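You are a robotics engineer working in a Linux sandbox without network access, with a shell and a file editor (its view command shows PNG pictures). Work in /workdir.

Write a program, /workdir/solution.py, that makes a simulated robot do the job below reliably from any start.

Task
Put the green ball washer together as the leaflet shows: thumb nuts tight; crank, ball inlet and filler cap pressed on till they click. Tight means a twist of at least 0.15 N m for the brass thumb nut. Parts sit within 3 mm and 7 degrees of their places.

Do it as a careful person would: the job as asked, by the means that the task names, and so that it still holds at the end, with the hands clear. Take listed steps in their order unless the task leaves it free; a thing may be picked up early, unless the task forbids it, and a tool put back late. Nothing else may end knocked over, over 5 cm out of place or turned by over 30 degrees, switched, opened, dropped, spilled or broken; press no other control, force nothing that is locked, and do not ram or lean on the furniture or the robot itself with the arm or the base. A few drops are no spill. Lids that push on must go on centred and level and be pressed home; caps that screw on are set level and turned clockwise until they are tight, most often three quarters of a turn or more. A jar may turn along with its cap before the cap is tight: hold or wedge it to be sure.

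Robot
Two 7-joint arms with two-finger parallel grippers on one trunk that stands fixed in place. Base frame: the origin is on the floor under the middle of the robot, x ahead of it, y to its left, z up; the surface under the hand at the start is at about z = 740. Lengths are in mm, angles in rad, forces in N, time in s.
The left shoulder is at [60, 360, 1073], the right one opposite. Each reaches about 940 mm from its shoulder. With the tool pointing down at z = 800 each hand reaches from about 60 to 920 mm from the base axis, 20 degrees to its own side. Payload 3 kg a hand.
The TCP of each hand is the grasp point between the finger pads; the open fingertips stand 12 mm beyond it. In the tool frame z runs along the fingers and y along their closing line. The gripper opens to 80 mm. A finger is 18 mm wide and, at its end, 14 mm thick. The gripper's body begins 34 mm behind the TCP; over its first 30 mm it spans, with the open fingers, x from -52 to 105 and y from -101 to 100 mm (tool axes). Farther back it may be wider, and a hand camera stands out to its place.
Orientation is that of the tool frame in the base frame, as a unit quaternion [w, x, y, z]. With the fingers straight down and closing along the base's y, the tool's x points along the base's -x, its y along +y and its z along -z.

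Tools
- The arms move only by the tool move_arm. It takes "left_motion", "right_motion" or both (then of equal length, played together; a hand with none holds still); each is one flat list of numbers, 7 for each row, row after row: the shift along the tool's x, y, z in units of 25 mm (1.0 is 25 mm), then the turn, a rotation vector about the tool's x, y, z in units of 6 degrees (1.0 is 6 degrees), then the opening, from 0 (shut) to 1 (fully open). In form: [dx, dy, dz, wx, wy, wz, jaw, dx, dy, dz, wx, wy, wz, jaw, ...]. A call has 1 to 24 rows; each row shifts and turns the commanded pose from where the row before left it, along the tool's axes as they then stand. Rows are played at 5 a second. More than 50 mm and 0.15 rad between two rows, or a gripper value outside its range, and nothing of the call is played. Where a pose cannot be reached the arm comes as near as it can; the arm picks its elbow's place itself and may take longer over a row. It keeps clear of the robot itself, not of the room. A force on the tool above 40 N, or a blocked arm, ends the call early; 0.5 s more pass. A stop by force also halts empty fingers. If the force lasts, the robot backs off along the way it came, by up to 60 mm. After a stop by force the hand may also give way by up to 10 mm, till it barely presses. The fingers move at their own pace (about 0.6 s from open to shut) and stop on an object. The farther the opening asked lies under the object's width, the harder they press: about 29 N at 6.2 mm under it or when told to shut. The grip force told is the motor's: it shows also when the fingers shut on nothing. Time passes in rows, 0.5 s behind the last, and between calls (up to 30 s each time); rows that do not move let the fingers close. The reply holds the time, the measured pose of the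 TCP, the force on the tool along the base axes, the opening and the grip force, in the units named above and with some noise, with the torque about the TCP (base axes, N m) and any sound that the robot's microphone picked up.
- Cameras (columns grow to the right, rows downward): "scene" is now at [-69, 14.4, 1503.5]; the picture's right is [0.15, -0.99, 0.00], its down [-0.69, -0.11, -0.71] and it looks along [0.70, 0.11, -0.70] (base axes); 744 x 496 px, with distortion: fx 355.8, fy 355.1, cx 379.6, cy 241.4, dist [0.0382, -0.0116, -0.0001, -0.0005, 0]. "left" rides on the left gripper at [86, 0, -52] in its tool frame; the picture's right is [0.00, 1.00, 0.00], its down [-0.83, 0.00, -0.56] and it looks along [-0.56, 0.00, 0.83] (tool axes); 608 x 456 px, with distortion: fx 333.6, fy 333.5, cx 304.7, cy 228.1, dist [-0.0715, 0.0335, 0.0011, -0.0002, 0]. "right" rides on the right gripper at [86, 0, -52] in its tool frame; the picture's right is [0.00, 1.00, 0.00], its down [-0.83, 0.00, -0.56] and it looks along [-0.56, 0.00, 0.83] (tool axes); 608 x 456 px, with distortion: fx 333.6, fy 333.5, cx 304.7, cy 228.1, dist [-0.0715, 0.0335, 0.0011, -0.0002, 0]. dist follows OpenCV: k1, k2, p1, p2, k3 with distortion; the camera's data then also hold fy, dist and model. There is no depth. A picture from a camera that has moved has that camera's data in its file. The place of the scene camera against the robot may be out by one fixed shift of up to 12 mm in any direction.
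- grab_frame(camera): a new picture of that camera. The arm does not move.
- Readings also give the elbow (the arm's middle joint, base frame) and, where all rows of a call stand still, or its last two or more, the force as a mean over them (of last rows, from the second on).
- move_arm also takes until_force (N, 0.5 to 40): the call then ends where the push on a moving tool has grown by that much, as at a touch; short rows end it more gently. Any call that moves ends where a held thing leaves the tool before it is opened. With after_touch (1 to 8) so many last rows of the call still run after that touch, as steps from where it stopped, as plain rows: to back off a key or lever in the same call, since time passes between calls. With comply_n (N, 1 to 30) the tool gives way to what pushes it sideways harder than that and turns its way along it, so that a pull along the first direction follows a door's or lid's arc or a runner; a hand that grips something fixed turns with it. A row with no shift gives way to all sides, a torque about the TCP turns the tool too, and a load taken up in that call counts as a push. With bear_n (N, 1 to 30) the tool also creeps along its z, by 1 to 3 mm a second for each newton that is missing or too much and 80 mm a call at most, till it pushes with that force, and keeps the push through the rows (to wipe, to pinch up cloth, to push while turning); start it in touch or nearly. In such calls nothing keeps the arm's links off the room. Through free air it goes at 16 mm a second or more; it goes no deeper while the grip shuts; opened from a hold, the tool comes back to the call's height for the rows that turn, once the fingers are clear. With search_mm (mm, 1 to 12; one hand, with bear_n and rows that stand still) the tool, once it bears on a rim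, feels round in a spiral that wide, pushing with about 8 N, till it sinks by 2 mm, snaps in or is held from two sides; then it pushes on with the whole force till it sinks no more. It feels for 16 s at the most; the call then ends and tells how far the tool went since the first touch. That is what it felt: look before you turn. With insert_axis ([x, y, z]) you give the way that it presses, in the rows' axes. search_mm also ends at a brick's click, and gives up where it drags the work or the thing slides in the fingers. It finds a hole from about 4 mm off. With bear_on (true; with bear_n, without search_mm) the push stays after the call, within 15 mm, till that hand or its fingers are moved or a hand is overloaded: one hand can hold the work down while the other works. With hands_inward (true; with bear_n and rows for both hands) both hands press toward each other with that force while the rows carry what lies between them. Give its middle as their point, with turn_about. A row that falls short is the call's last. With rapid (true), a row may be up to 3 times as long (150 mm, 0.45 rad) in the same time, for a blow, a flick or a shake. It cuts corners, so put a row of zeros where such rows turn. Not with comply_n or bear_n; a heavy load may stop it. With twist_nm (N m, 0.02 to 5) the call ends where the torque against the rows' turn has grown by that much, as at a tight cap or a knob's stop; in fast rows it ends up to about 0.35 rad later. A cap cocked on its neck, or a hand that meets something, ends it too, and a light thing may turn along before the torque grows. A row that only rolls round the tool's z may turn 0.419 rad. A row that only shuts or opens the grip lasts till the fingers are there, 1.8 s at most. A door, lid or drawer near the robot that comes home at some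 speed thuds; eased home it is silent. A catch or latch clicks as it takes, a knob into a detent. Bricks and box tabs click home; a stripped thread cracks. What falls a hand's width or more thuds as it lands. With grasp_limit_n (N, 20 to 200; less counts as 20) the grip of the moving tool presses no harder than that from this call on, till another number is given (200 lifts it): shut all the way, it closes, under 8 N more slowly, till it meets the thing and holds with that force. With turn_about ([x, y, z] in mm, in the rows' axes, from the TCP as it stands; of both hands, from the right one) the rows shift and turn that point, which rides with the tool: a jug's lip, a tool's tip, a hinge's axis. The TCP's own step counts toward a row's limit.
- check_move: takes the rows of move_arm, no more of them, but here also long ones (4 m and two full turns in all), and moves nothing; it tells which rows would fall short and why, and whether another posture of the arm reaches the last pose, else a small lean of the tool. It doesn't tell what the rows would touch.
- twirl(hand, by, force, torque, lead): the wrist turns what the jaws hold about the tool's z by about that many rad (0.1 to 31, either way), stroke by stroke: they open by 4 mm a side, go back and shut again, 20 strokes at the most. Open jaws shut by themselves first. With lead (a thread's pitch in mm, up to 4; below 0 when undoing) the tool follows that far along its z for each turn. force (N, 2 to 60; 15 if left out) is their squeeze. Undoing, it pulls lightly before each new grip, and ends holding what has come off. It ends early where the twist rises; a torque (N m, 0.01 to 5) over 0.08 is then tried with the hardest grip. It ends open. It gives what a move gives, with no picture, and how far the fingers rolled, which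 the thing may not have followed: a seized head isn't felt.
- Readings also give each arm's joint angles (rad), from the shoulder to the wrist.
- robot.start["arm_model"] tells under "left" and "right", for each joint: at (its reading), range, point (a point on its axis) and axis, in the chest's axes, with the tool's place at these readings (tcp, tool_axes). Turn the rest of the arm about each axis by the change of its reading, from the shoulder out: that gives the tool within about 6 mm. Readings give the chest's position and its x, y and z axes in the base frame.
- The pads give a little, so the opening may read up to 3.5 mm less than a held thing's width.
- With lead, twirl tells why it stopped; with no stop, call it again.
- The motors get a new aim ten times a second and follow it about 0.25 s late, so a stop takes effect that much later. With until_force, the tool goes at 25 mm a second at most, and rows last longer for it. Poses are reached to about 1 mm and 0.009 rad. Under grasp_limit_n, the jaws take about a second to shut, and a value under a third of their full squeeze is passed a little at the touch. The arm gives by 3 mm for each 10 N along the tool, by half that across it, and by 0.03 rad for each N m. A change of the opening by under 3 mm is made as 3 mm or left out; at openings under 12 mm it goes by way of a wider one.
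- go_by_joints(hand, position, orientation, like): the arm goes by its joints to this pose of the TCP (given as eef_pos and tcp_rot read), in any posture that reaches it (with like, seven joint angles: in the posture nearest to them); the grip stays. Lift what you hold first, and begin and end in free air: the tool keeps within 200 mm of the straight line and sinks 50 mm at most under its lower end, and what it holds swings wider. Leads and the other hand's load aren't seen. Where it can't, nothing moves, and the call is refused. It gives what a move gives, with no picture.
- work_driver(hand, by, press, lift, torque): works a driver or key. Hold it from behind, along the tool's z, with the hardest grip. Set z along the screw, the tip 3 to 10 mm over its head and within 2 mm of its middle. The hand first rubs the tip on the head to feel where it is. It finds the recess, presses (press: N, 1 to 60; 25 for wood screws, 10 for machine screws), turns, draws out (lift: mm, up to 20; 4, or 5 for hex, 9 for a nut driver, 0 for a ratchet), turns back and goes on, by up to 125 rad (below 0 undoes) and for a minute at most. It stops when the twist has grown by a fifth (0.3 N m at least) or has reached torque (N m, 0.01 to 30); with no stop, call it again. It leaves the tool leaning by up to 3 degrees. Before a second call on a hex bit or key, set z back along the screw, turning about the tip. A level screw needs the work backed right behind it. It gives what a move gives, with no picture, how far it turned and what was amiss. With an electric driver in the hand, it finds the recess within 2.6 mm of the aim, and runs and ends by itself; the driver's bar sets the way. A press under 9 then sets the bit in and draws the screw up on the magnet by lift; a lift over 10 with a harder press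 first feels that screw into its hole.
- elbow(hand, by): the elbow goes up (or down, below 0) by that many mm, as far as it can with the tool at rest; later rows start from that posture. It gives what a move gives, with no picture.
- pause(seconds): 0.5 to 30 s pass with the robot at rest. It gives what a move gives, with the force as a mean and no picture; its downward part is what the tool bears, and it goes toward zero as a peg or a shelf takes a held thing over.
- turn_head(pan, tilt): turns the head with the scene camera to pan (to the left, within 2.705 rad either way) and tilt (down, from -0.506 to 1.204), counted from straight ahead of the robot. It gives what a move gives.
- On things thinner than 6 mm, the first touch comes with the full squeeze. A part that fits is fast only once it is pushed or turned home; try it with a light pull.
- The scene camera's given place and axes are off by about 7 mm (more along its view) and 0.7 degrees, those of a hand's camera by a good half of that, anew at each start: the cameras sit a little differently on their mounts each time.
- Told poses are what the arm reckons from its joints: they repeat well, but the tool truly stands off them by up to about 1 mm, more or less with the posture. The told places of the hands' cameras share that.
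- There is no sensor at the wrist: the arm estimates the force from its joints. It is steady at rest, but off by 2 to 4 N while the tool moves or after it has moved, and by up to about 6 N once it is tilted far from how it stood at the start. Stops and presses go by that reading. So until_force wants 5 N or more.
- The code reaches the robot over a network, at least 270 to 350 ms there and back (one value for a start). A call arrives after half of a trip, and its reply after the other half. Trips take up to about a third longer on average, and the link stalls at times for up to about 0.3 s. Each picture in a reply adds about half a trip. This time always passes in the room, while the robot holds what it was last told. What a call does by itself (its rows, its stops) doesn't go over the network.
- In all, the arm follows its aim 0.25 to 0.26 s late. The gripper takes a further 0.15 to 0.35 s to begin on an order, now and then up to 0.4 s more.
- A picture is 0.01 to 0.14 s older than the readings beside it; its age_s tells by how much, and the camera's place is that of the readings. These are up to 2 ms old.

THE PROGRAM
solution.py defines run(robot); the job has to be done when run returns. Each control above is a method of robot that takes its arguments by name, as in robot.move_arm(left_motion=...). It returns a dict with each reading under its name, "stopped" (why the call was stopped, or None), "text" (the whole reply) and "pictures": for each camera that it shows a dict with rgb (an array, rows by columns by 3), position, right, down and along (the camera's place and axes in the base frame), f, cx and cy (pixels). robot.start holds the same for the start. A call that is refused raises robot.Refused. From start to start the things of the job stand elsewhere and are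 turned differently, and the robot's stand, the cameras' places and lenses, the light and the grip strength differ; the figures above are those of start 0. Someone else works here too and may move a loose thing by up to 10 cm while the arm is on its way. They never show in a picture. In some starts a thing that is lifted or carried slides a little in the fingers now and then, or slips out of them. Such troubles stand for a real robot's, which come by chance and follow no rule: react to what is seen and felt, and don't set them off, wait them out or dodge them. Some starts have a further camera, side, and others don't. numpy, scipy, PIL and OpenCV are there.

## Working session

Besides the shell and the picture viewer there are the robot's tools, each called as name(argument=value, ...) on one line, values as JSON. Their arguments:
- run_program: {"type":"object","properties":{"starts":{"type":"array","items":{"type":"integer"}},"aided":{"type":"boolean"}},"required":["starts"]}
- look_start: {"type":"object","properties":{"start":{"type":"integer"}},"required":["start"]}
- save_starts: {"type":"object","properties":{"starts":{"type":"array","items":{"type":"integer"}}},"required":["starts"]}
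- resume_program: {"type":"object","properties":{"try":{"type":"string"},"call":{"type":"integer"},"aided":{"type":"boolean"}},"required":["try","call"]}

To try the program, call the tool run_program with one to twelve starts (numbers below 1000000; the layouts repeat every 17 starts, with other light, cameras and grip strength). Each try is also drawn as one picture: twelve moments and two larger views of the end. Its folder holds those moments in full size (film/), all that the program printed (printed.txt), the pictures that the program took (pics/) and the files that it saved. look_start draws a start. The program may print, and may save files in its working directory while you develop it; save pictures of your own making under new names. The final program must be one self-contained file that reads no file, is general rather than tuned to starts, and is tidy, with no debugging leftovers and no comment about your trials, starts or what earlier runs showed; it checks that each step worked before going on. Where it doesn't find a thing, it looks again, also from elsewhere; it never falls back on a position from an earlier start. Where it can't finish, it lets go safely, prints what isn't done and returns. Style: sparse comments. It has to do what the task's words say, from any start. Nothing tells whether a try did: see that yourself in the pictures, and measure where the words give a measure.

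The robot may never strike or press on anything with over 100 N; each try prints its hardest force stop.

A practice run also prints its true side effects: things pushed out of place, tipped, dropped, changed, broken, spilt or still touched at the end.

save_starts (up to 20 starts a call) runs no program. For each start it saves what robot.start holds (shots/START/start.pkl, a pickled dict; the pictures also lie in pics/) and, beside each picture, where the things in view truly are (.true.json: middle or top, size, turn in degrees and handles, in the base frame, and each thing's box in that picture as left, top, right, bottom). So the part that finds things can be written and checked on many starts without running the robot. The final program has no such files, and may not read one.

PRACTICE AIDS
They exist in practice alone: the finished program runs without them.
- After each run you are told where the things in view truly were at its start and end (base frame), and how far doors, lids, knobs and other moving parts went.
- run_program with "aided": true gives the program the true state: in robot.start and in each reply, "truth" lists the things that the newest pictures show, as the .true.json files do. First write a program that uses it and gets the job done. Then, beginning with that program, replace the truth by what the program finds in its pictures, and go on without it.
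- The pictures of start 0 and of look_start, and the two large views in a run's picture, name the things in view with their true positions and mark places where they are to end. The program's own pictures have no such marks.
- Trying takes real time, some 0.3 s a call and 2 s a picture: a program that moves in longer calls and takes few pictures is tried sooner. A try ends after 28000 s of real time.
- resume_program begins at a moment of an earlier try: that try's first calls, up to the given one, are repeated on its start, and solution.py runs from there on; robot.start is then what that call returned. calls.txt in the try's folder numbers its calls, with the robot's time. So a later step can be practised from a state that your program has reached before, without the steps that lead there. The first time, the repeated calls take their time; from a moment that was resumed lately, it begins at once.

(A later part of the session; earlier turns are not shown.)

resume_program(try="019_start0", call=240, aided=true)

```text
start 0: the program ran to its end; ended at 709 s after 45 calls; force stops 0; side effects: none; picture: runs/021_start0/film.png
truly, at the start (base frame, mm): blue brush pad middle [805.0, 197.0, 770.0], turned -88.0 degrees; white lower bearing middle [603.0, -77.0, 748.0], turned -86.0 degrees; black upper bearing middle [662.0, -227.0, 756.0], turned -66.0 degrees; blue brush pad middle [902.0, 277.0, 770.0], turned -55.0 degrees; white lower bearing middle [785.0, -58.0, 748.0], turned -89.0 degrees; black upper bearing middle [825.0, -309.0, 756.0], turned -58.0 degrees; cream brush roller middle [805.0, -166.0, 772.0], turned 13.0 degrees; green washer lid middle [643.0, 258.0, 752.0], turned -91.0 degrees; white flag sign middle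 [799.0, 402.0, 780.0], turned -87.0 degrees; red-handled crank middle [642.0, -143.0, 750.0], turned -14.0 degrees; brass thumb nut middle [541.0, -214.0, 746.0], turned -89.0 degrees; brass thumb nut middle [586.0, -249.0, 746.0], turned -84.0 degrees; brass thumb nut middle [563.0, -158.0, 746.0], turned -107.0 degrees; brass thumb nut middle [601.0, -208.0, 746.0], turned -95.0 degrees; yellow ball inlet middle [589.0, 419.0, 755.0], turned -69.0 degrees; blue filler cap middle [688.0, 404.0, 750.0], turned -56.0 degrees
truly, at the end (base frame, mm): blue brush pad middle [795.0, 50.0, 809.0], turned -90.0 degrees; white lower bearing middle [719.0, -3.0, 800.0], turned -90.0 degrees; black upper bearing middle [719.0, -3.0, 824.0], turned -90.0 degrees; white lower bearing middle [720.0, 103.0, 800.0], turned -90.0 degrees; black upper bearing middle [720.0, 103.0, 824.0], turned -90.0 degrees; cream brush roller middle [719.0, 41.0, 807.0], turned 179.0 degrees; green washer lid middle [719.0, 49.0, 852.0], turned -90.0 degrees; white flag sign middle [799.0, 402.0, 780.0], turned -87.0 degrees; red-handled crank middle [719.0, -44.0, 786.0], turned 4.0 degrees; brass thumb nut middle [644.0, -13.0, 851.0], turned -88.0 degrees; brass thumb nut middle [586.0, -249.0, 746.0], turned -84.0 degrees; brass thumb nut middle [563.0, -158.0, 746.0], turned -107.0 degrees; brass thumb nut middle [601.0, -208.0, 746.0], turned -95.0 degrees; yellow ball inlet middle [589.0, 419.0, 755.0], turned -69.0 degrees; blue filler cap middle [688.0, 404.0, 750.0], turned -56.0 degrees; green washer tub middle [720.0, 50.0, 798.0], turned -90.0 degrees
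END calls 285 robot time 708 real 109 cpu 0
```

```bash
cd /workdir; cat runs/021*/log.txt | tr -s ' ' | tr '\n' ';' | cut -c1-4000
```

```text
[ 0.76 0.61 -0.25 1.67 0.17 0.88 2.04] -91.62070605655227;[ 0.26 0.62 0.32 1.68 -0.23 0.89 -0.9 ]; Mz 0.1 Fz 1.6 19.9; Mz 0.15 Fz -0.1 19.9; Mz 0.06 Fz 0.4 19.9; Mz 0.22 Fz -1.2 19.9; Mz 0.04 Fz 0.5 19.9; Mz 0.01 Fz -0.1 19.9; Mz 0.07 Fz -0.2 19.9; Mz 0.04 Fz -0.6 19.9; Mz 0.01 Fz -0.6 19.9; Mz 0.05 Fz 0.4 19.9;[{'name': 'brass thumb nut', 'centre': [645.0, -13.0, 851.0], 'size': [22.0, 22.0, 12.0], 'yaw': 6.0, 'tilt': 0, 'foot_top_z': [845.0, 857.0]}, {'name': 'brass thumb nut', 'centre': [586.0, -249.0, 746.0], 'size': [22.0, 22.0, 12.0], 'yaw': -84.0, 'tilt': 0, 'foot_top_z': [740.0, 752.0]}, {'name': 'brass thumb nut', 'centre': [563.0, -158.0, 746.0], 'size': [22.0, 22.0, 12.0], 'yaw': -107.0, 'tilt': 0, 'foot_top_z': [740.0, 752.0]}, {'name': 'brass thumb nut', 'centre': [601.0, -208.0, 746.0], 'size': [22.0, 22.0, 12.0], 'yaw': -95.0, 'tilt': 0, 'foot_top_z': [740.0, 752.0]}]; free Mz -0.07; Mz 0.08 Fz 0.2 21.0; Mz -0.05 Fz -0.2 21.0; Mz 0.0 Fz -0.2 21.0; Mz -0.13 Fz -1.0 21.0; Mz 0.1 Fz 0.7 21.0; Mz 0.05 Fz -0.4 19.9; Mz 0.22 Fz 0.2 19.9; Mz 0.28 Fz -0.2 20.7; Mz 0.1 Fz 0.0 21.0; Mz -0.08 Fz 1.1 20.2;[{'name': 'brass thumb nut', 'centre': [644.0, -13.0, 851.0], 'size': [22.0, 22.0, 12.0], 'yaw': -87.0, 'tilt': 0, 'foot_top_z': [845.0, 857.0]}, {'name': 'brass thumb nut', 'centre': [586.0, -249.0, 746.0], 'size': [22.0, 22.0, 12.0], 'yaw': -84.0, 'tilt': 0, 'foot_top_z': [740.0, 752.0]}, {'name': 'brass thumb nut', 'centre': [563.0, -158.0, 746.0], 'size': [22.0, 22.0, 12.0], 'yaw': -107.0, 'tilt': 0, 'foot_top_z': [740.0, 752.0]}, {'name': 'brass thumb nut', 'centre': [601.0, -208.0, 746.0], 'size': [22.0, 22.0, 12.0],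 'yaw': -95.0, 'tilt': 0, 'foot_top_z': [740.0, 752.0]}]; free Mz 0.17; Mz 0.12 Fz -0.4 20.2; Mz 0.33 Fz -1.0 20.7; Mz 0.18 Fz 0.2 21.0; Mz -0.09 Fz -0.2 20.2; Mz 0.24 Fz -0.4 20.7; Mz -0.1 Fz 0.0 21.0; Mz 0.02 Fz 1.4 20.2; Mz 0.35 Fz 0.0 20.7; Mz -0.02 Fz -0.5 21.0; Mz 0.02 Fz 0.3 20.2;[{'name': 'brass thumb nut', 'centre': [644.0, -13.0, 851.0], 'size': [22.0, 22.0, 12.0], 'yaw': -88.0, 'tilt': 0, 'foot_top_z': [845.0, 857.0]}, {'name': 'brass thumb nut', 'centre': [586.0, -249.0, 746.0], 'size': [22.0, 22.0, 12.0], 'yaw': -84.0, 'tilt': 0, 'foot_top_z': [740.0, 752.0]}, {'name': 'brass thumb nut', 'centre': [563.0, -158.0, 746.0], 'size': [22.0, 22.0, 12.0], 'yaw': -107.0, 'tilt': 0, 'foot_top_z': [740.0, 752.0]}, {'name': 'brass thumb nut', 'centre': [601.0, -208.0, 746.0], 'size': [22.0, 22.0, 12.0], 'yaw': -95.0, 'tilt': 0, 'foot_top_z': [740.0, 752.0]}]; free Mz 0.06;END calls 285 robot time 708 real 109 cpu 0;
```

```bash
cd /workdir; grep -h 'heard' runs/018*/log.txt runs/016*/log.txt| cut -c1-30,150-420; grep '#318' runs/018*/log.txt | cut -c150-600
```

```text
  #193 425s move r n7 [762.5, CH's line, as far along as the tool got
  #237 533s twir r n0 [642.7, ers rolled: 2.094 strokes: 2 stopped: the grip shut on nothing
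 0.002313740684141742, 0.9992616539142589]} the left tool went since the first touch: [2.0, 0.3, -5.3] stopped in row 3 (left hand): it sank and bears again, or is held from two sides; the commanded pose is now the measured one
```

```bash
cd /workdir; ls; wc -l src/*.py dev/*.py; cat dev/build.py
```

```text
dev
pics
runs
shots
solution.py
src
start0
v
   236 src/a_geom.py
   137 src/b_models.py
   216 src/c_vision.py
   108 src/d_kit.py
   180 src/e_find.py
   170 src/f_arm.py
   235 src/g_bench.py
   100 src/h_plan.py
   161 src/i_job.py
    39 dev/ba.py
    37 dev/base.py
     8 dev/build.py
    65 dev/dims.py
    15 dev/ex1.py
   105 dev/harness.py
    30 dev/inhand.py
    24 dev/kin.py
    28 dev/lib.py
     8 dev/mont.py
    49 dev/motion.py
    32 dev/show.py
     3 dev/sub.py
    27 dev/t.py
    16 dev/t2.py
    25 dev/tools.py
    32 dev/tp.py
    11 dev/truth.py
    12 dev/x1.py
    29 dev/x2.py
    25 dev/x3.py
    10 dev/x4.py
    24 dev/x5.py
    23 dev/x6.py
    26 dev/x7.py
    13 dev/x8.py
  2259 total
"""build.py [final] | [extra.py ...] [state.pkl]"""
import sys,glob,base64
src='\n\n'.join(open(f).read().strip('\n')+'\n' for f in sorted(glob.glob('/workdir/src/*.py')))
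if sys.argv[1:]!=['final']:
    src+='\n\n'+open('/workdir/dev/harness.py').read()
    for a in sys.argv[1:]:
        src+='\n\n'+(f"STATE = {base64.b64encode(open(a,'rb').read())!r}\n" if a.endswith('.pkl') else open(a).read())
open('/workdir/solution.py','w').write(src); compile(src,'solution.py','exec'); print(len(src.split('\n')),'lines')
```

```bash
cd /workdir; cat src/a_geom.py src/b_models.py
```

```text
"""Assembles the green ball washer with two arms and their hand cameras."""
from collections import namedtuple
from functools import cached_property, lru_cache

import cv2
import numpy as np
from scipy.optimize import least_squares
from scipy.spatial import Delaunay, cKDTree
from scipy.spatial.distance import cdist
from scipy.spatial.transform import Rotation

X, Y, Z = np.eye(3)
inv = np.linalg.inv
rad = np.radians


# ---------------------------------------------------------------- poses

def unit(v):
    return v / np.maximum(np.linalg.norm(v, axis=-1, keepdims=True), 1e-9)


def shift(x=0.0, y=0.0, z=0.0):
    T = np.eye(4)
    T[:3, 3] = x, y, z
    return T


def turn(vector):
    T = np.eye(4)
    T[:3, :3] = cv2.Rodrigues(np.asarray(vector, float))[0]
    return T


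def rx(deg):
    return turn(X * rad(deg))


def ry(deg):
    return turn(Y * rad(deg))


def rz(deg):
    return turn(Z * rad(deg))


def twist(v):
    """A small motion: three shifts in mm, then a rotation vector in degrees."""
    return shift(*v[:3]) @ turn(rad(v[3:6]))


def twists(*axes):
    """All small motions made of the values given for each of the six numbers, and their matrices."""
    v = np.stack(np.meshgrid(*axes, indexing='ij'), -1).reshape(-1, 6).astype(float)
    T = np.tile(np.eye(4), (len(v), 1, 1))
    T[:, :3, :3], T[:, :3, 3] = Rotation.from_rotvec(rad(v[:, 3:])).as_matrix(), v[:, :3]
    return v, T


def spread(most, step):
    return np.arange(-round(most / step), round(most / step) + 1) * step


def pose_of(position, axes):
    u, _, vt = np.linalg.svd(np.asarray(axes, float))
    T = shift(*position)
    T[:3, :3] = u @ vt
    return T


def distance(A, B):
    return np.linalg.norm(A[:3, 3] - B[:3, 3])


def rotvec(T):
    return Rotation.from_matrix(T[:3, :3]).as_rotvec()


def angle(A, B):
    return np.degrees(np.linalg.norm(rotvec(inv(A) @ B)))


def apply(T, points):
    return points @ T[:3, :3].T + T[:3, 3]


def placed(T, position):
    T = T.copy()
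    T[:3, 3] = position
    return T


def between(A, B, part):
    return placed(A @ turn(rotvec(inv(A) @ B) * part), A[:3, 3] + (B[:3, 3] - A[:3, 3]) * part)


def heading(T):
    return np.degrees(np.arctan2(T[1, 0] - T[0, 1], T[0, 0] + T[1, 1]))


DOWN = ry(180)
ALONG_X = np.array([[0, 0, 1, 0], [1, 0, 0, 0], [0, 1, 0, 0], [0, 0, 0, 1.0]])
ALONG_Y = np.array([[1, 0, 0, 0], [0, 0, 1, 0], [0, 1, 0, 0], [0, 0, 0, 1.0]])


# ---------------------------------------------------------------- solids

def arc(x, y, radius, start=0.0, stop=360.0, count=24, closed=False):
    a = rad(np.linspace(start, stop, count, endpoint=closed))
    return np.c_[x + radius * np.cos(a), y + radius * np.sin(a)]


class Solid:
    """A union of convex prisms, with points sampled on its edges and its skin."""

    def __init__(self, step=2.0, bevel=0.3):
        self.step, self.bevel = step, bevel
        self.hulls, self.bounds, self.colours, self.prints, self.lines, self.patches = ([] for _ in range(6))

    def add_edge(self, T, a, b, n1, n2, radius, kind=0):
        count = max(1, round(np.linalg.norm(b - a) / self.step))
        points = apply(T, a + np.outer((np.arange(count) + 0.5) / count, b - a))
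        rest = np.r_[(np.array([unit(b - a), n1, n2]) @ T[:3, :3].T).ravel(), radius, kind]
        self.lines.append(np.c_[points, np.tile(rest, (count, 1))])

    def prism(self, outline, low, high, colour, T=np.eye(4), bevel=None, edges=True):
        bevel = self.bevel if bevel is None else bevel
        a = np.c_[np.array(outline, float), np.zeros(len(outline))]
        if np.cross(a, np.roll(a, -1, 0))[:, 2].sum() < 0:
            a = a[::-1]
        b = np.roll(a, -1, 0)
        out = unit(np.cross(b - a, Z))
        normals = np.r_[out, [Z, -Z]] @ T[:3, :3].T
        offsets = np.r_[(out * a).sum(1), high, -low] + normals @ T[:3, 3]
        self.hulls.append((normals, offsets))
        self.bounds.append(apply(T, np.r_[a + low * Z, a + high * Z]))
        self.colours.append(colour)
        levels = np.linspace(low, high, max(2, round((high - low) / self.step)) * 2 + 1)[1::2]
        for i in range(len(a)):
            count = max(1, round(np.linalg.norm(b[i] - a[i]) / self.step))
            row = a[i] + np.outer((np.arange(count) + 0.5) / count, b[i] - a[i])
            self.add_skin(T, (row[:, None] + levels[:, None] * Z).reshape(-1, 3), out[i], colour)
            if edges:
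                self.add_edge(T, a[i] + high * Z, b[i] + high * Z, out[i], Z, bevel)
                self.add_edge(T, a[i] + low * Z, b[i] + low * Z, out[i], -Z, bevel)
                smooth = out[i] @ out[i - 1] > 0.9
                self.add_edge(T, a[i] + low * Z, a[i] + high * Z, out[i - 1], out[i], bevel, kind=smooth)
        axes = [np.linspace(p, q, max(1, round((q - p) / self.step)) * 2 + 1)[1::2]
                for p, q in zip(a.min(0), a.max(0))]
        grid = np.stack(np.meshgrid(*axes), -1).reshape(-1, 3)
        grid = grid[(grid @ out.T < (out * a).sum(1)).all(1)]
        self.add_skin(T, grid + high * Z, Z, colour)
        self.add_skin(T, grid + low * Z, -Z, colour)

    def add_skin(self, T, points, normal, colour):
        self.patches.append(np.c_[apply(T, points), np.tile(np.r_[T[:3, :3] @ normal, colour], (len(points), 1))])

    def box(self, x0, x1, y0, y1, z0, z1, colour, **how):
        self.prism([(x0, y0), (x1, y0), (x1, y1), (x0, y1)], z0, z1, colour, **how)

    def rod(self, x, y, radius, low, high, colour, **how):
        self.prism(arc(x, y, radius * 1.003, count=28), low, high, colour, **how)

    def tube(self, inner, outer, low, high, colour):
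        a, b = arc(0, 0, inner * 1.002, count=32), arc(0, 0, outer * 1.002, count=32)
        for i in range(32):
            self.prism([a[i], b[i], b[i - 1], a[i - 1]], low, high, colour, edges=False)
            for ring, sign in ((a, -1), (b, 1)):
                p, q, r = np.c_[ring[[i - 2, i - 1, i]], np.zeros(3)]
                before, out = sign * unit(p + q), sign * unit(q + r)
                self.add_edge(np.eye(4), q + high * Z, r + high * Z, out, Z, self.bevel)
                self.add_edge(np.eye(4), q + low * Z, r + low * Z, out, -Z, self.bevel)
                if sign > 0:
                    self.add_edge(np.eye(4), q + low * Z, q + high * Z, before, out, self.bevel, kind=1)

    def mark(self, outline, level, T=np.eye(4), side=1, colour=None):
        """An outline on a flat face: the rim of a hole or the border of a print."""
        a = np.c_[np.array(outline, float), np.full(len(outline), level)]
        for p, q in zip(a, np.roll(a, -1, 0)):
            self.add_edge(T, p, q, side * Z, side * Z, 0.0, kind=2)
        if colour:
            self.prints.append((apply(T, a), side * T[:3, 2], colour))

    def depth(self, points):
        """About how far points lie outside the solid; negative inside."""
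        return np.maximum.reduceat(points @ self.normals.T - self.offsets, self.first, axis=1).min(1)

    def finish(self):
        self.normals = np.concatenate([h[0] for h in self.hulls]).astype(np.float32)
        self.offsets = np.concatenate([h[1] for h in self.hulls]).astype(np.float32)
        self.first = np.cumsum([0] + [len(h[1]) for h in self.hulls[:-1]])
        self.corners = np.concatenate(self.bounds)
        self.cuts = np.cumsum([len(b) for b in self.bounds])[:-1]
        self.middle = (self.corners.min(0) + self.corners.max(0)) / 2
        self.radius = np.linalg.norm(self.corners - self.middle, axis=1).max()
        e = np.concatenate(self.lines or [np.zeros((0, 14))])
        p, n1, n2 = e[:, :3], e[:, 6:9], e[:, 9:12]
        free = self.depth(p + 0.02 * (n1 + n2)) > 0
        for a, b in ((n1, n2), (n2, n1)):
            free &= self.depth(p + 0.02 * a - 0.1 * unit(b - a * (a * b).sum(1, keepdims=True))) > 0
        self.edges = e[free | (e[:, 13] == 2)]
        skin = np.concatenate(self.patches)
        self.skin = skin[self.depth(skin[:, :3] + 0.1 * skin[:, 3:6]) > 0]
        cloud = np.r_[self.edges[:, :3], self.skin[:, :3]]
        self.cloud = cloud[np.unique(np.floor(cloud / 3.5), axis=0, return_index=True)[1]].astype(np.float32)
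        return self

    def hides(self, eye, points):
        """Which points the solid covers as seen from the eye."""
        near = (self.normals @ eye - self.offsets).astype(np.float32)
        rate = (points - eye).astype(np.float32) @ self.normals.T
        rate[np.abs(rate) < 1e-6] = 1e-6
        at = -near / rate
        enter = np.maximum.reduceat(np.where(rate < 0, at, 0), self.first, axis=1)
        leave = np.minimum.reduceat(np.where(rate > 0, at, 1), self.first, axis=1)
        return (enter < leave).any(1)

    def seen_edges(self, eye):
        """Visible edge points, their directions, and how rounded they look (0 for outlines and marks)."""
        e = self.edges
        f1, f2 = (((eye - e[:, :3]) * e[:, k:k + 3]).sum(1) > 0 for k in (6, 9))
        rim = f1 != f2
        keep = rim | (f1 & (e[:, 13] != 1))
        e, rim = e[keep], rim[keep]
        p, along, n1, n2, radius = e[:, :3], e[:, 3:6], e[:, 6:9], e[:, 9:12], e[:, 12:13]
        side = unit(np.cross(along, eye - p))
        out = np.where(rim[:, None], side * np.sign((side * (n1 + n2)).sum(1, keepdims=True)), unit(n1 + n2))
        free = ~self.hides(eye, p + 0.1 * out + 0.3 * unit(eye - p))
        p = p + radius * (out - (n1 + n2) / (1 + (n1 * n2).sum(1, keepdims=True)))
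        return p[free], along[free], np.where(rim, 0, radius[:, 0])[free]

    def seen_skin(self, eye, most=400):
        s = self.skin[(unit(eye - self.skin[:, :3]) * self.skin[:, 3:6]).sum(1) > 0.15]
        s = s[np.linspace(0, len(s) - 1, min(most, len(s))).astype(int)]
        return s[~self.hides(eye, s[:, :3] + 0.2 * s[:, 3:6])]

# ---------------------------------------------------------------- shapes, in mm: x away from the robot, y left, z up

TABLE, GREEN, BLUE, YELLOW, RED, BLACK, PALE, WOOD, SLATE = range(9)


def make_tub():
    s = Solid(4.0, 0.2)
    s.box(-97.8, 97.8, -71.5, 71.5, 0, 8.5, GREEN, bevel=2)
    for a in (1, -1):
        s.box(a * 85, a * 90, -55, 55, 8.5, 99, GREEN, bevel=1)
        s.box(a * 70, a * 85, -30, 30, 8.5, 37.2, GREEN, bevel=1.5)
        wall = sorted((a * 50, a * 55))
        s.box(-12.2, 12.2, *wall, 8.5, 51, GREEN)
        for b in (1, -1):
            s.prism([(b * 12.2, 8.5), (b * 85, 8.5), (b * 85, 99), (b * 14.2, 99), (b * 12.2, 97)], *wall, GREEN, ALONG_Y)
            s.box(b * 66, b * 84, a * 55, a * 72, 83, 97.5, GREEN, bevel=1.5)
            s.rod(b * 75, a * 63, 3, 97.5, 116, PALE, bevel=1)
            s.box(a * 76.6, a * 85, b * 25.7, b * 30, 37.2, 75, GREEN)
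            s.box(a * 76.6, a * 78.6, b * 20.7, b * 25.7, 37.2, 75, GREEN)
    s.mark([(-30.3, 35), (30.3, 35), (30.3, 86), (-30.3, 86)], -90.2, ALONG_X, side=-1, colour=YELLOW)
    return s.finish()


def make_bearing(height, colour, level):
    s = Solid(1.5, 0.3)
    groove = arc(0, 0, 5.6, 0, 180, 7, closed=True)
    for (x0, z0), (x1, z1) in zip(groove, groove[1:]):
        s.prism([(x0, level(z0)), (x1, level(z1)), (x1, level(height)), (x0, level(height))], -6.9, 6.9, colour, ALONG_Y)
    for a in (1, -1):
        s.box(a * 5.6, a * 11.5, -6.9, 6.9, 0, height, colour)
        for b in (1, -1):
            s.box(a * 11.5, a * 16.8, b * 3.1, b * 6.9, 0, height, colour)
    return s.finish()


def make_pad():
    s = Solid(2.0, 0.4)
    s.box(-2, 2, -25, 25, 0, 60, SLATE)
    s.box(-16, -2, -18.3, 18.3, 1.2, 45.4, BLUE, bevel=1)
    return s.finish()


def make_roller():
    s = Solid(2.0, 0.3)
    for low, high in ((-81.5, -22), (22, 61)):
        s.rod(0, 0, 5, low, high, PALE, T=ALONG_Y)
    for y in (42.3, -42.3, -66.3):
        s.rod(0, 0, 8, y - 2.1, y + 2.1, PALE, T=ALONG_Y)
    s.rod(0, 0, 25.7, -22, 22, PALE, T=ALONG_Y, bevel=1.5)
    return s.finish()


def make_crank():
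    s = Solid(1.5, 0.5)
    s.rod(0, 0, 10, -16, 0, PALE, T=ALONG_Y)
    plate = np.r_[arc(6, 5.6, 4, 0, 90, 5, True), arc(-6, 5.6, 4, 90, 180, 5, True), arc(0, -42, 10, 180, 360, 13, True)]
    s.prism(plate, -20.4, -16, PALE, ALONG_Y)
    s.rod(0, -42, 8.3, -24.4, -20.4, RED, T=ALONG_Y, edges=False)
    s.rod(0, -42, 9.7, -54.3, -24.4, RED, T=ALONG_Y, bevel=1.6)
    s.mark(arc(0, 0, 5.25), 0, ALONG_Y)
    return s.finish()


def make_lid():
    s = Solid(3.0, 0.5)
    corners = ((1, 1, 0), (-1, 1, 90), (-1, -1, 180), (1, -1, 270))
    s.prism(np.concatenate([arc(a * 83, b * 66, 8, t, t + 90, 5, True) for a, b, t in corners]), 0, 5, GREEN)
    s.box(-1, 13, -35.3, 35.3, 5, 25, GREEN)
    s.mark([(3.6, -30.5), (8.3, -30.5), (8.3, 30.5), (3.6, 30.5)], 25)
    s.mark(arc(-47, 0, 25.3, count=48), 5)
    s.mark(arc(55, 0, 10.7), 5)
    for a, b, _ in corners:
        s.mark(arc(a * 75, b * 63, 3.6, count=12), 5)
    return s.finish()


def make_nut():
    s = Solid(1.5, 1.2)
    s.rod(0, 0, 11, 0, 12, YELLOW)
    s.mark(arc(0, 0, 3.5, count=14), 12)
    s.mark(arc(0, 0, 3.5, count=14), 0, side=-1)
    return s.finish()


def make_inlet():
    s = Solid(3.0, 0.5)
    s.tube(26.3, 29, 7, 31, YELLOW)
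    s.tube(22, 24.8, 0, 7, YELLOW)
    return s.finish()


def make_cap():
    s = Solid(1.5, 2.0)
    s.rod(0, 0, 15, 7, 20, BLUE)
    s.rod(0, 0, 10, 0, 7, BLUE)
    return s.finish()


def make_sign():
    s = Solid(2.0, 0.4)
    s.box(-2, 2, -30, 30, 0, 70, PALE)
    s.mark([(3.5, 44.4), (-18.1, 54), (3.5, 63.4)], -2.1, ALONG_X, side=-1, colour=RED)
    return s.finish()


def make_rest(colour, *boxes):
    s = Solid(4.0)
    for box in boxes:
        s.box(*box, colour, edges=False)
    return s.finish()


def make_leaflet(height):
    s = Solid(12.0)
    s.box(0, 4, -218, 218, 0, height, PALE, T=ry(28), edges=False)
    return s.finish()


def make_finger():
    """What a finger may hide, with y counted from its pad's face."""
    s = Solid(8.0)
    s.box(-10.8, 10.8, -0.5, 15, -6.3, 10.3, BLACK, edges=False)
    s.prism([(7, -5), (16, -5), (30, -22), (30, -36), (8, -36)], -11.5, 11.5, BLACK, ALONG_X, edges=False)
    return s.finish()


def make_finger_marks():
    """The sharp edges of the open fingers' dark pads, as the hand's camera sees them."""
    s = Solid(0.7)
    s.box(-1, 1, -1, 1, 200, 201, BLACK, edges=False)
    for side in (1, -1):
        for a, b in (((-9.6, 43, -5), (-9.6, 47.5, -5)), ((9.6, 42.5, 9), (9.6, 47.5, 9)),
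                     ((9.6, 48.85, -3), (9.6, 48.85, 7)), ((-7.6, 48.85, -5), (7.6, 48.85, -5))):
            s.add_edge(np.eye(4), np.multiply(a, (1, side, 1)), np.multiply(b, (1, side, 1)), X, X, 0.0, kind=2)
    return s.finish()
```

```bash
cd /workdir; cat src/c_vision.py src/d_kit.py
```

```text
# ---------------------------------------------------------------- pictures

def blur(image, sigma):
    return cv2.GaussianBlur(image, (0, 0), sigma)


def disc(radius):
    return cv2.getStructuringElement(cv2.MORPH_ELLIPSE, (2 * round(radius) + 1,) * 2)


class View:
    """One picture with its lens and the pose of its camera."""

    def __init__(self, picture, level=740.0):
        self.rgb = np.asarray(picture['rgb'])[..., :3]
        self.size = np.array(self.rgb.shape[1::-1])
        self.focal = np.array([picture['f'], picture.get('fy', picture['f'])])
        self.centre = np.array([picture['cx'], picture['cy']])
        self.lens = np.array(picture.get('dist', np.zeros(5)), float)
        self.pose = self.told = pose_of(picture['position'], np.transpose([picture[k] for k in ('right', 'down', 'along')]))
        self.level = level
        self.blockers = []
        tone = self.rgb.astype(np.float32)
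        self.tone = blur(tone * np.float32(120 / np.percentile(tone, 70)), 0.6)

    def local(self, T):
        return inv(self.pose) @ T

    def project(self, points):
        """Pixels of points given in the camera's axes."""
        n = points[..., :2] / np.maximum(points[..., 2:], 1.0)
        x, y = n[..., 0], n[..., 1]
        k1, k2, p1, p2, k3 = self.lens
        r = np.minimum(x * x + y * y, 2.0)
        skew = np.stack([2 * p1 * x * y + p2 * (r + 2 * x * x), p1 * (r + 2 * y * y) + 2 * p2 * x * y], -1)
        pixels = (n * (1 + r * (k1 + r * (k2 + r * k3)))[..., None] + skew) * self.focal + self.centre
        return np.clip(pixels, -9000, 9000)

    def pixels(self, points):
        return self.project(apply(inv(self.pose), points))

    def on_level(self, pixels, z):
        K = np.array([[self.focal[0], 0, self.centre[0]], [0, self.focal[1], self.centre[1]], [0, 0, 1]])
        n = cv2.undistortPoints(np.asarray(pixels, float).reshape(-1, 1, 2), K, self.lens).reshape(-1, 2)
        rays = np.c_[n, np.ones(len(n))] @ self.pose[:3, :3].T
        return self.pose[:3, 3] + rays * (z - self.pose[2, 3]) / np.minimum(rays[:, 2:], -1e-3)

    def shows(self, points, but=None):
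        """Which points in the camera's axes lie in the picture with nothing known in front of them."""
        uv = self.project(points)
        ok = (points[:, 2] > 20) & (uv > 3).all(1) & (uv < self.size - 4).all(1)
        rays = unit(points)
        for owner, solid, T in self.blockers:
            if owner is not but:
                middle = apply(T, solid.middle)
                near = ok & (np.linalg.norm(np.cross(rays, middle), axis=1) < solid.radius)
                if near.any():
                    back = inv(T)
                    ok[near] = ~solid.hides(back[:3, 3], apply(back, points[near]))
        return ok

    def paint(self, canvas, solid, T, colour=None, origin=(0, 0), zoom=1.0):
        """Draws a solid at T in the camera's axes, far pieces first."""
        points = apply(T, solid.corners)
        uv = np.round((self.project(points) - origin) * zoom * 8).astype(np.int32)
        pieces = zip(np.split(points, solid.cuts), np.split(uv, solid.cuts), solid.colours)
        for piece, corners, own in sorted(pieces, key=lambda p: -np.linalg.norm(p[0], axis=1).min()):
            if piece[:, 2].max() > 20:
                cv2.fillConvexPoly(canvas, cv2.convexHull(corners), colour or own, shift=3)
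        for outline, normal, own in solid.prints:
            if (inv(T)[:3, 3] - outline[0]) @ normal > 0:
                corners = np.round((self.project(apply(T, outline)) - origin) * zoom * 8).astype(np.int32)
                cv2.fillConvexPoly(canvas, corners, colour or own, shift=3)
        return canvas

    def sample(self, image, pixels):
        uv = np.ascontiguousarray(pixels, np.float32).reshape(len(pixels), -1, 2)
        values = cv2.remap(image, uv, None, cv2.INTER_LINEAR, borderMode=cv2.BORDER_REPLICATE)
        return values.reshape(pixels.shape[:-1] + image.shape[2:])

    @cached_property
    def colours(self):
        """The colour class of each pixel, judged against the table top near it."""
        log = np.log(blur(self.tone, 0.7) + 8)
        look = np.dstack([log[..., 0] - log[..., 1], log[..., 2] - log[..., 1], log.mean(2)])
        coarse = cv2.resize(look, None, fx=0.125, fy=0.125, interpolation=cv2.INTER_AREA)
        grid = np.mgrid[:coarse.shape[0], :coarse.shape[1]][::-1].reshape(2, -1).T * 8 + 3.5
        ground = self.on_level(grid, self.level).reshape(coarse.shape)
        bare = (np.abs(ground[..., 0] - 700) < 200) & (np.abs(ground[..., 1] - 80) < 520)
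        bare &= (np.abs(coarse[..., :2] - (0.04, -0.12)) < 0.22).all(2) & (coarse[..., 2] > 4.2)
        table = np.float32([0.06, -0.13, 4.8])
        for band in (1.0, 0.1, 0.05):
            bare &= (np.abs(coarse - table) < (band, band, 5 * band)).all(2)
            table = np.median(coarse[bare], 0) if bare.sum() > 20 else table
        weight = bare[..., None].astype(np.float32)
        nearby = blur((coarse - table) * weight, 3) / (blur(weight, 3)[..., None] + 0.02)
        red, blue, light = np.moveaxis(look - table - cv2.resize(nearby, tuple(self.size)), 2, 0)
        slope = np.hypot(*np.gradient(look[..., 2]))
        scale = self.focal[0] / max(self.pose[2, 3] - self.level, 100)
        odd = ((light > 0.1) | (blue > 0.055) | (slope > 0.045)).astype(np.uint8)
        odd = cv2.erode(cv2.morphologyEx(odd, cv2.MORPH_CLOSE, disc(2.5 * scale)), disc(1))
        dark = cv2.morphologyEx((light < -0.62).astype(np.uint8), cv2.MORPH_OPEN, disc(1.2 * scale))
        classes = np.where(odd, PALE, TABLE).astype(np.uint8)
        classes[(blue < -0.13) & (red > 0.06)] = WOOD
        classes[(dark > 0) & (blue > -0.1)] = BLACK
        classes[(blue < -0.42) & (red > -0.2)] = YELLOW
        classes[red < -0.3] = GREEN
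        classes[(blue > 0.4) & (red < -0.25)] = BLUE
        classes[(red > 0.45) & (blue > -0.3)] = RED
        return classes

    @cached_property
    def grain(self):
        """The direction of the edge at each pixel as a doubled angle, its length telling how clear it is."""
        down, right = np.gradient(blur(self.tone, 0.5), axis=(0, 1))
        xx, yy, xy = (right * right).sum(2), (down * down).sum(2), (right * down).sum(2)
        power = xx + yy
        return np.dstack([xx - yy, 2 * xy]) / (power + 4 * np.sqrt(power) + 6)[..., None]

    def find_edges(self, pixels, normals, reach):
        """Offset along each normal to the likeliest edge in reach, and how clear that edge is."""
        steps = np.arange(-reach - 1.5, reach + 1.6, 0.5)
        line = pixels[:, None] + steps[:, None] * normals[:, None]
        across = normals[:, None, ::-1] * (1.2, -1.2)
        profile = sum(self.sample(self.tone, line + k * across) for k in (-1, 0, 1)) / 3
        slope = np.linalg.norm(profile[:, 4:] - profile[:, :-4], axis=2) / 2
        left, mid, right = slope[:, :-2], slope[:, 1:-1], slope[:, 2:]
        steps = steps[3:-3]
        score = ((mid >= left) & (mid > right)) * mid / (mid + 12) * np.exp(-(steps / reach) ** 2)
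        row, best = np.arange(len(mid)), score.argmax(1)
        left, mid, right = left[row, best], mid[row, best], right[row, best]
        offset = steps[best] + 0.25 * np.clip((right - left) / np.maximum(2 * mid - left - right, 1e-6), -1, 1)
        return offset, (score[row, best] > 0) * mid ** 2 / (mid ** 2 + 25)


def best_of(view, owner, solid, poses):
    """Which of many like poses, in the camera's axes, lays the solid's edges best along the picture's."""
    T = poses[len(poses) // 2]
    points, along, rounding = solid.seen_edges(inv(T)[:3, 3])
    keep = np.flatnonzero(view.shows(apply(T, points), owner))
    if len(keep) < 8:
        return len(poses) // 2
    keep = keep[np.linspace(0, len(keep) - 1, min(len(keep), 130)).astype(int)]
    uv, ahead = (view.project(p @ poses[:, :3, :3].transpose(0, 2, 1) + poses[:, None, :3, 3])
                 for p in (points[keep], points[keep] + 0.2 * along[keep]))
    x, y = np.moveaxis(unit(ahead - uv), 2, 0)
    grain = view.sample(view.grain, uv)
    return np.argmax((grain[..., 0] * (y * y - x * x) - grain[..., 1] * 2 * x * y) @ np.where(rounding[keep], 0.5, 1))


def match_edges(view, owner, solid, T, reach):
    """Pairs the visible edges of a solid, at T in the camera's axes, with edges in the picture."""
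    points, along, rounding = solid.seen_edges(inv(T)[:3, 3])
    keep = view.shows(apply(T, points), owner)
    points, along, rounding, outline = points[keep], along[keep], rounding[keep], rounding[keep] == 0
    uv = view.project(apply(T, points))
    direction = view.project(apply(T, points + 0.2 * along)) - uv
    normals = unit(direction)[:, ::-1] * (1, -1)
    if len(points) == 0:
        return points, uv, normals, np.zeros(0), np.zeros(0)
    offset, clear = view.find_edges(uv, normals, reach)
    spacing = np.linalg.norm(direction, axis=1) * solid.step / 0.2
    weight = np.minimum(1, spacing / 2.5) / (1 + (rounding * view.focal[0] / apply(T, points)[:, 2]) ** 4)
    pairs = cKDTree(uv).query_pairs(reach + 1.5 + np.median(spacing) / 2, output_type='ndarray')
    a, b = np.r_[pairs, pairs[:, ::-1]].T
    gap = ((uv[b] - uv[a]) * normals[a]).sum(1)
    twin = (np.abs((normals[a] * normals[b]).sum(1)) > 0.9) & (np.abs(gap) < reach + 1.5)
    twin &= np.linalg.norm(np.cross(points[b] - points[a], along[a]), axis=1) > 1.2
    a, b, gap = a[twin], b[twin], gap[twin]
    # Edges that lie this close merge: the picture's edge may be anywhere between them.
    low, high = np.zeros((2, len(uv)))
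    np.minimum.at(low, a, gap)
    np.maximum.at(high, a, gap)
    offset = offset - 0.8 * np.clip(offset, np.maximum(low, -3), np.minimum(high, 3))
    weight[a] *= 0.6
    weight[a[outline[b] & ~outline[a]]] *= 0.15
    return points, uv + offset[:, None] * normals, normals, clear, weight


def fit_edges(sightings, slack, reaches=(6, 4, 2.5, 2), start=None):
    """Fits x so that each (view, owner, solid, pose(x) in the camera's axes) lies on the picture's edges.

    slack is how far each number of x may be from zero. Returns x and, for each sighting,
    the share of its edges that were found in place.
    """
    slack = np.asarray(slack, float)
    x = np.zeros(len(slack)) if start is None else np.array(start, float)
    for reach in reaches:
        matches = [match_edges(view, owner, solid, pose(x), reach) for view, owner, solid, pose in sightings]
        clear, weight = (np.concatenate([m[k] for m in matches]) for k in (3, 4))

        def misses(x):
            return np.concatenate([((s[0].project(apply(s[3](x), m[0])) - m[1]) * m[2]).sum(1)
                                   for s, m in zip(sightings, matches)])

        miss = misses(x)
        J = np.stack([(misses(x + 0.01 * e) - miss) / 0.01 for e in np.eye(len(x))], 1)
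        step = np.zeros(len(x))
        for scale in (0.8, 0.5, 0.3, 0.25, 0.25):
            w = clear * weight / (1 + ((miss + J @ step) / (scale * reach)) ** 2) ** 2
            step = -np.linalg.solve((J.T * w) @ J + np.diag(slack ** -2), (J.T * w) @ miss + x / slack ** 2)
        x = x + step
    hits = weight * np.minimum(1, 2 * clear) * (np.abs(miss + J @ step) < 1.0)
    ends = np.cumsum([len(m[3]) for m in matches])[:-1]
    return x, [h.sum() / (w.sum() + 2) for h, w in zip(np.split(hits, ends), np.split(weight, ends))]


def fit_pose(view, thing, T, slack, reaches=(4, 2.5, 2), about=None):
    """Fits a thing near T in the camera's axes, moving it along the axes of a frame (its own at its middle if none)."""
    solid = thing.kind.solid
    about = T @ shift(*solid.middle) if about is None else about
    rest = inv(about) @ T
    x, (share,) = fit_edges([(view, thing, solid, lambda x: about @ twist(x) @ rest)], slack, reaches)
    return about @ twist(x) @ rest, share


# ---------------------------------------------------------------- the kit

UPRIGHT = np.eye(4)
HALF_TURN = (UPRIGHT, rz(180))
ROUND = tuple(rz(yaw) for yaw in range(0, 360, 15))


class Kind:
    """A sort of part: its shape, the colour it is sought by, how it may lie and how it is held.

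    stands are (pose on the table, span of headings that look different, what it rests in);
    alike are the turns that leave it looking the same.
    """

    def __init__(self, name, solid, count=0, key=None, stands=(), grips=(), alike=(UPRIGHT,)):
        self.name, self.solid, self.count, self.key = name, solid, count, key
        self.stands, self.grips, self.alike = stands, grips, alike

    def spins(self, pose):
        """Whether its heading shows when it lies like that."""
        return self.alike is not ROUND or abs(pose[2, 2]) < 0.9

    def nearest(self, pose, other):
        """Of the poses that look the same as this one, the one nearest to the other."""
        return min((pose @ T for T in self.alike), key=lambda T: angle(T, other))


class Thing:
    """A thing on the table; its state is 'fixed', 'loose', 'held' or 'seated'."""

    def __init__(self, kind, pose, state, rest=None):
        self.kind, self.pose, self.state, self.rest = kind, pose, state, rest
        self.range = np.inf

    @property
    def middle(self):
        return apply(self.pose, self.kind.solid.middle)


class Grip:
    """The tool's pose on a part, the width between the fingers, and how much the grip is shunned."""

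    def __init__(self, pose, width, cost=0.0):
        self.pose, self.width, self.cost = pose, width, cost


class Seat:
    """A part's place on the tub.

    entry is how high above it the part first meets the washer, drop how far it may be left
    to slide by itself, press the push that it may need to click.
    """

    def __init__(self, name, kind, pose, entry, drop=0.0, press=0.0, way=Z):
        self.name, self.kind, self.pose, self.entry, self.drop, self.press = name, kind, pose, entry, drop, press
        self.way = way
        self.thing = None
        self.done = False


def from_above(floor, width, yaws, tilts=spread(30, 10), at=UPRIGHT, cost=0.0):
    """Grips whose fingertips reach down to a height over a place on the part."""
    return [Grip(at @ shift(z=floor + 12 * np.cos(rad(tilt)) + 9.5 * abs(np.sin(rad(tilt)))) @ rz(yaw) @ ry(-tilt) @ DOWN,
                 width, cost + abs(tilt) / 10) for yaw in yaws for tilt in tilts]


CRADLE = Kind('cradle', make_rest(WOOD, (-33, 33, -41, 41, 0, 5), (15, 23, -41, 41, 5, 11), (-23, -15, -41, 41, 5, 11)))
STAND = Kind('stand', make_rest(WOOD, (-20, 20, -40, 40, 0, 5), (2.5, 9, -40, 40, 5, 22), (-9, -2.5, -40, 40, 5, 22)))
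TUB = Kind('tub', make_tub())
LEAFLET = Kind('leaflet', make_leaflet(310))
PAD = Kind('brush pad', make_pad(), 2, BLUE, [(UPRIGHT, 360, None)],
           from_above(46, 50, (0, 180), spread(40, 10)) + from_above(47, 4, (90, -90), cost=4))
LOWER = Kind('lower bearing', make_bearing(16, PALE, lambda z: 16 - z), 2, PALE, [(UPRIGHT, 180, None)],
             from_above(5, 13.8, [0]) + from_above(3, 33.6, [90]) + from_above(8, 33.6, [90], spread(30, 5), cost=5)
             + from_above(5, 36, (68, 112), cost=10), HALF_TURN)
UPPER = Kind('upper bearing', make_bearing(31, BLACK, lambda z: z), 2, BLACK, [(UPRIGHT, 180, None)],
             from_above(15, 13.8, [0], spread(40, 10)) + from_above(17, 33.6, [90]) + from_above(17, 36, (68, 112), cost=10),
             HALF_TURN)
ROLLER = Kind('roller', make_roller(), 1, PALE, [(shift(z=32), 360, CRADLE)],
              [Grip(rz(yaw) @ shift(z=18.5) @ DOWN, 44) for yaw in (0, 180)], tuple(ry(spin) for spin in range(0, 360, 10)))
CRANK = Kind('crank', make_crank(), 1, RED, [(shift(z=10) @ ry(-90), 360, None)],
             [grip for side in (90, -90) for grip in from_above(-7, 19.4, (90, -90), spread(20, 10), shift(0, -39.5, -42) @ ry(side))])
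LID = Kind('lid', make_lid(), 1, GREEN, [(UPRIGHT, 360, None)],
           from_above(8, 70.6, (0, 180), spread(10, 10), at=shift(6)) + from_above(8, 14, (90, -90), [0], at=shift(6)))
NUT = Kind('thumb nut', make_nut(), 4, YELLOW, [(UPRIGHT, 0, None)], from_above(3, 22, [0], spread(24, 8)), ROUND)
INLET = Kind('ball inlet', make_inlet(), 1, YELLOW, [(UPRIGHT, 0, None)], from_above(12, 58, [0], spread(20, 10)), ROUND)
CAP = Kind('filler cap', make_cap(), 1, BLUE, [(UPRIGHT, 0, None)], from_above(10, 30, [0]), ROUND)
SIGN = Kind('sign', make_sign(), 1, WOOD, [(shift(z=5), 360, STAND)],
            from_above(50, 60, (0, 180), spread(40, 10)) + from_above(50, 4, (90, -90), cost=4))
PARTS = (LID, ROLLER, SIGN, CRANK, INLET, PAD, CAP, NUT, UPPER, LOWER)
FINGER, FINGER_MARKS = make_finger(), make_finger_marks()


def leaflet_steps():
    """The seats, step by step as the leaflet has them."""
    sides = (('right', -1), ('left', 1))
    return [
        [Seat(f'{end} brush pad', PAD, rz(yaw) @ shift(82, 0, 38.5), 62, drop=24) for end, yaw in (('far', 0), ('near', 180))],
        [Seat(f'{side} lower bearing', LOWER, shift(0, 52.5 * y, 52), 48, drop=16) for side, y in sides],
        [Seat('roller', ROLLER, shift(z=67.4), 38, drop=4)],
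        [Seat(f'{side} upper bearing', UPPER, shift(0, 52.5 * y, 68), 32, drop=10) for side, y in sides],
        [Seat('crank', CRANK, shift(0, -68.4, 67.4) @ ry(-90), 14, press=30, way=-Y)],
        [Seat('lid', LID, shift(z=99.8), 17)],
        [Seat(f'{end} {side} thumb nut', NUT, shift(75 * x, 63 * y, 104.8), 12)
         for end, x in (('near', -1), ('far', 1)) for side, y in (sides if x < 0 else sides[::-1])],
        [Seat('filler cap', CAP, shift(55, 0, 97.8), 7, press=30), Seat('ball inlet', INLET, shift(-47, 0, 97.8), 7, press=30)],
        [Seat('sign', SIGN, shift(5.95, 0, 104.8), 20)],
    ]
```

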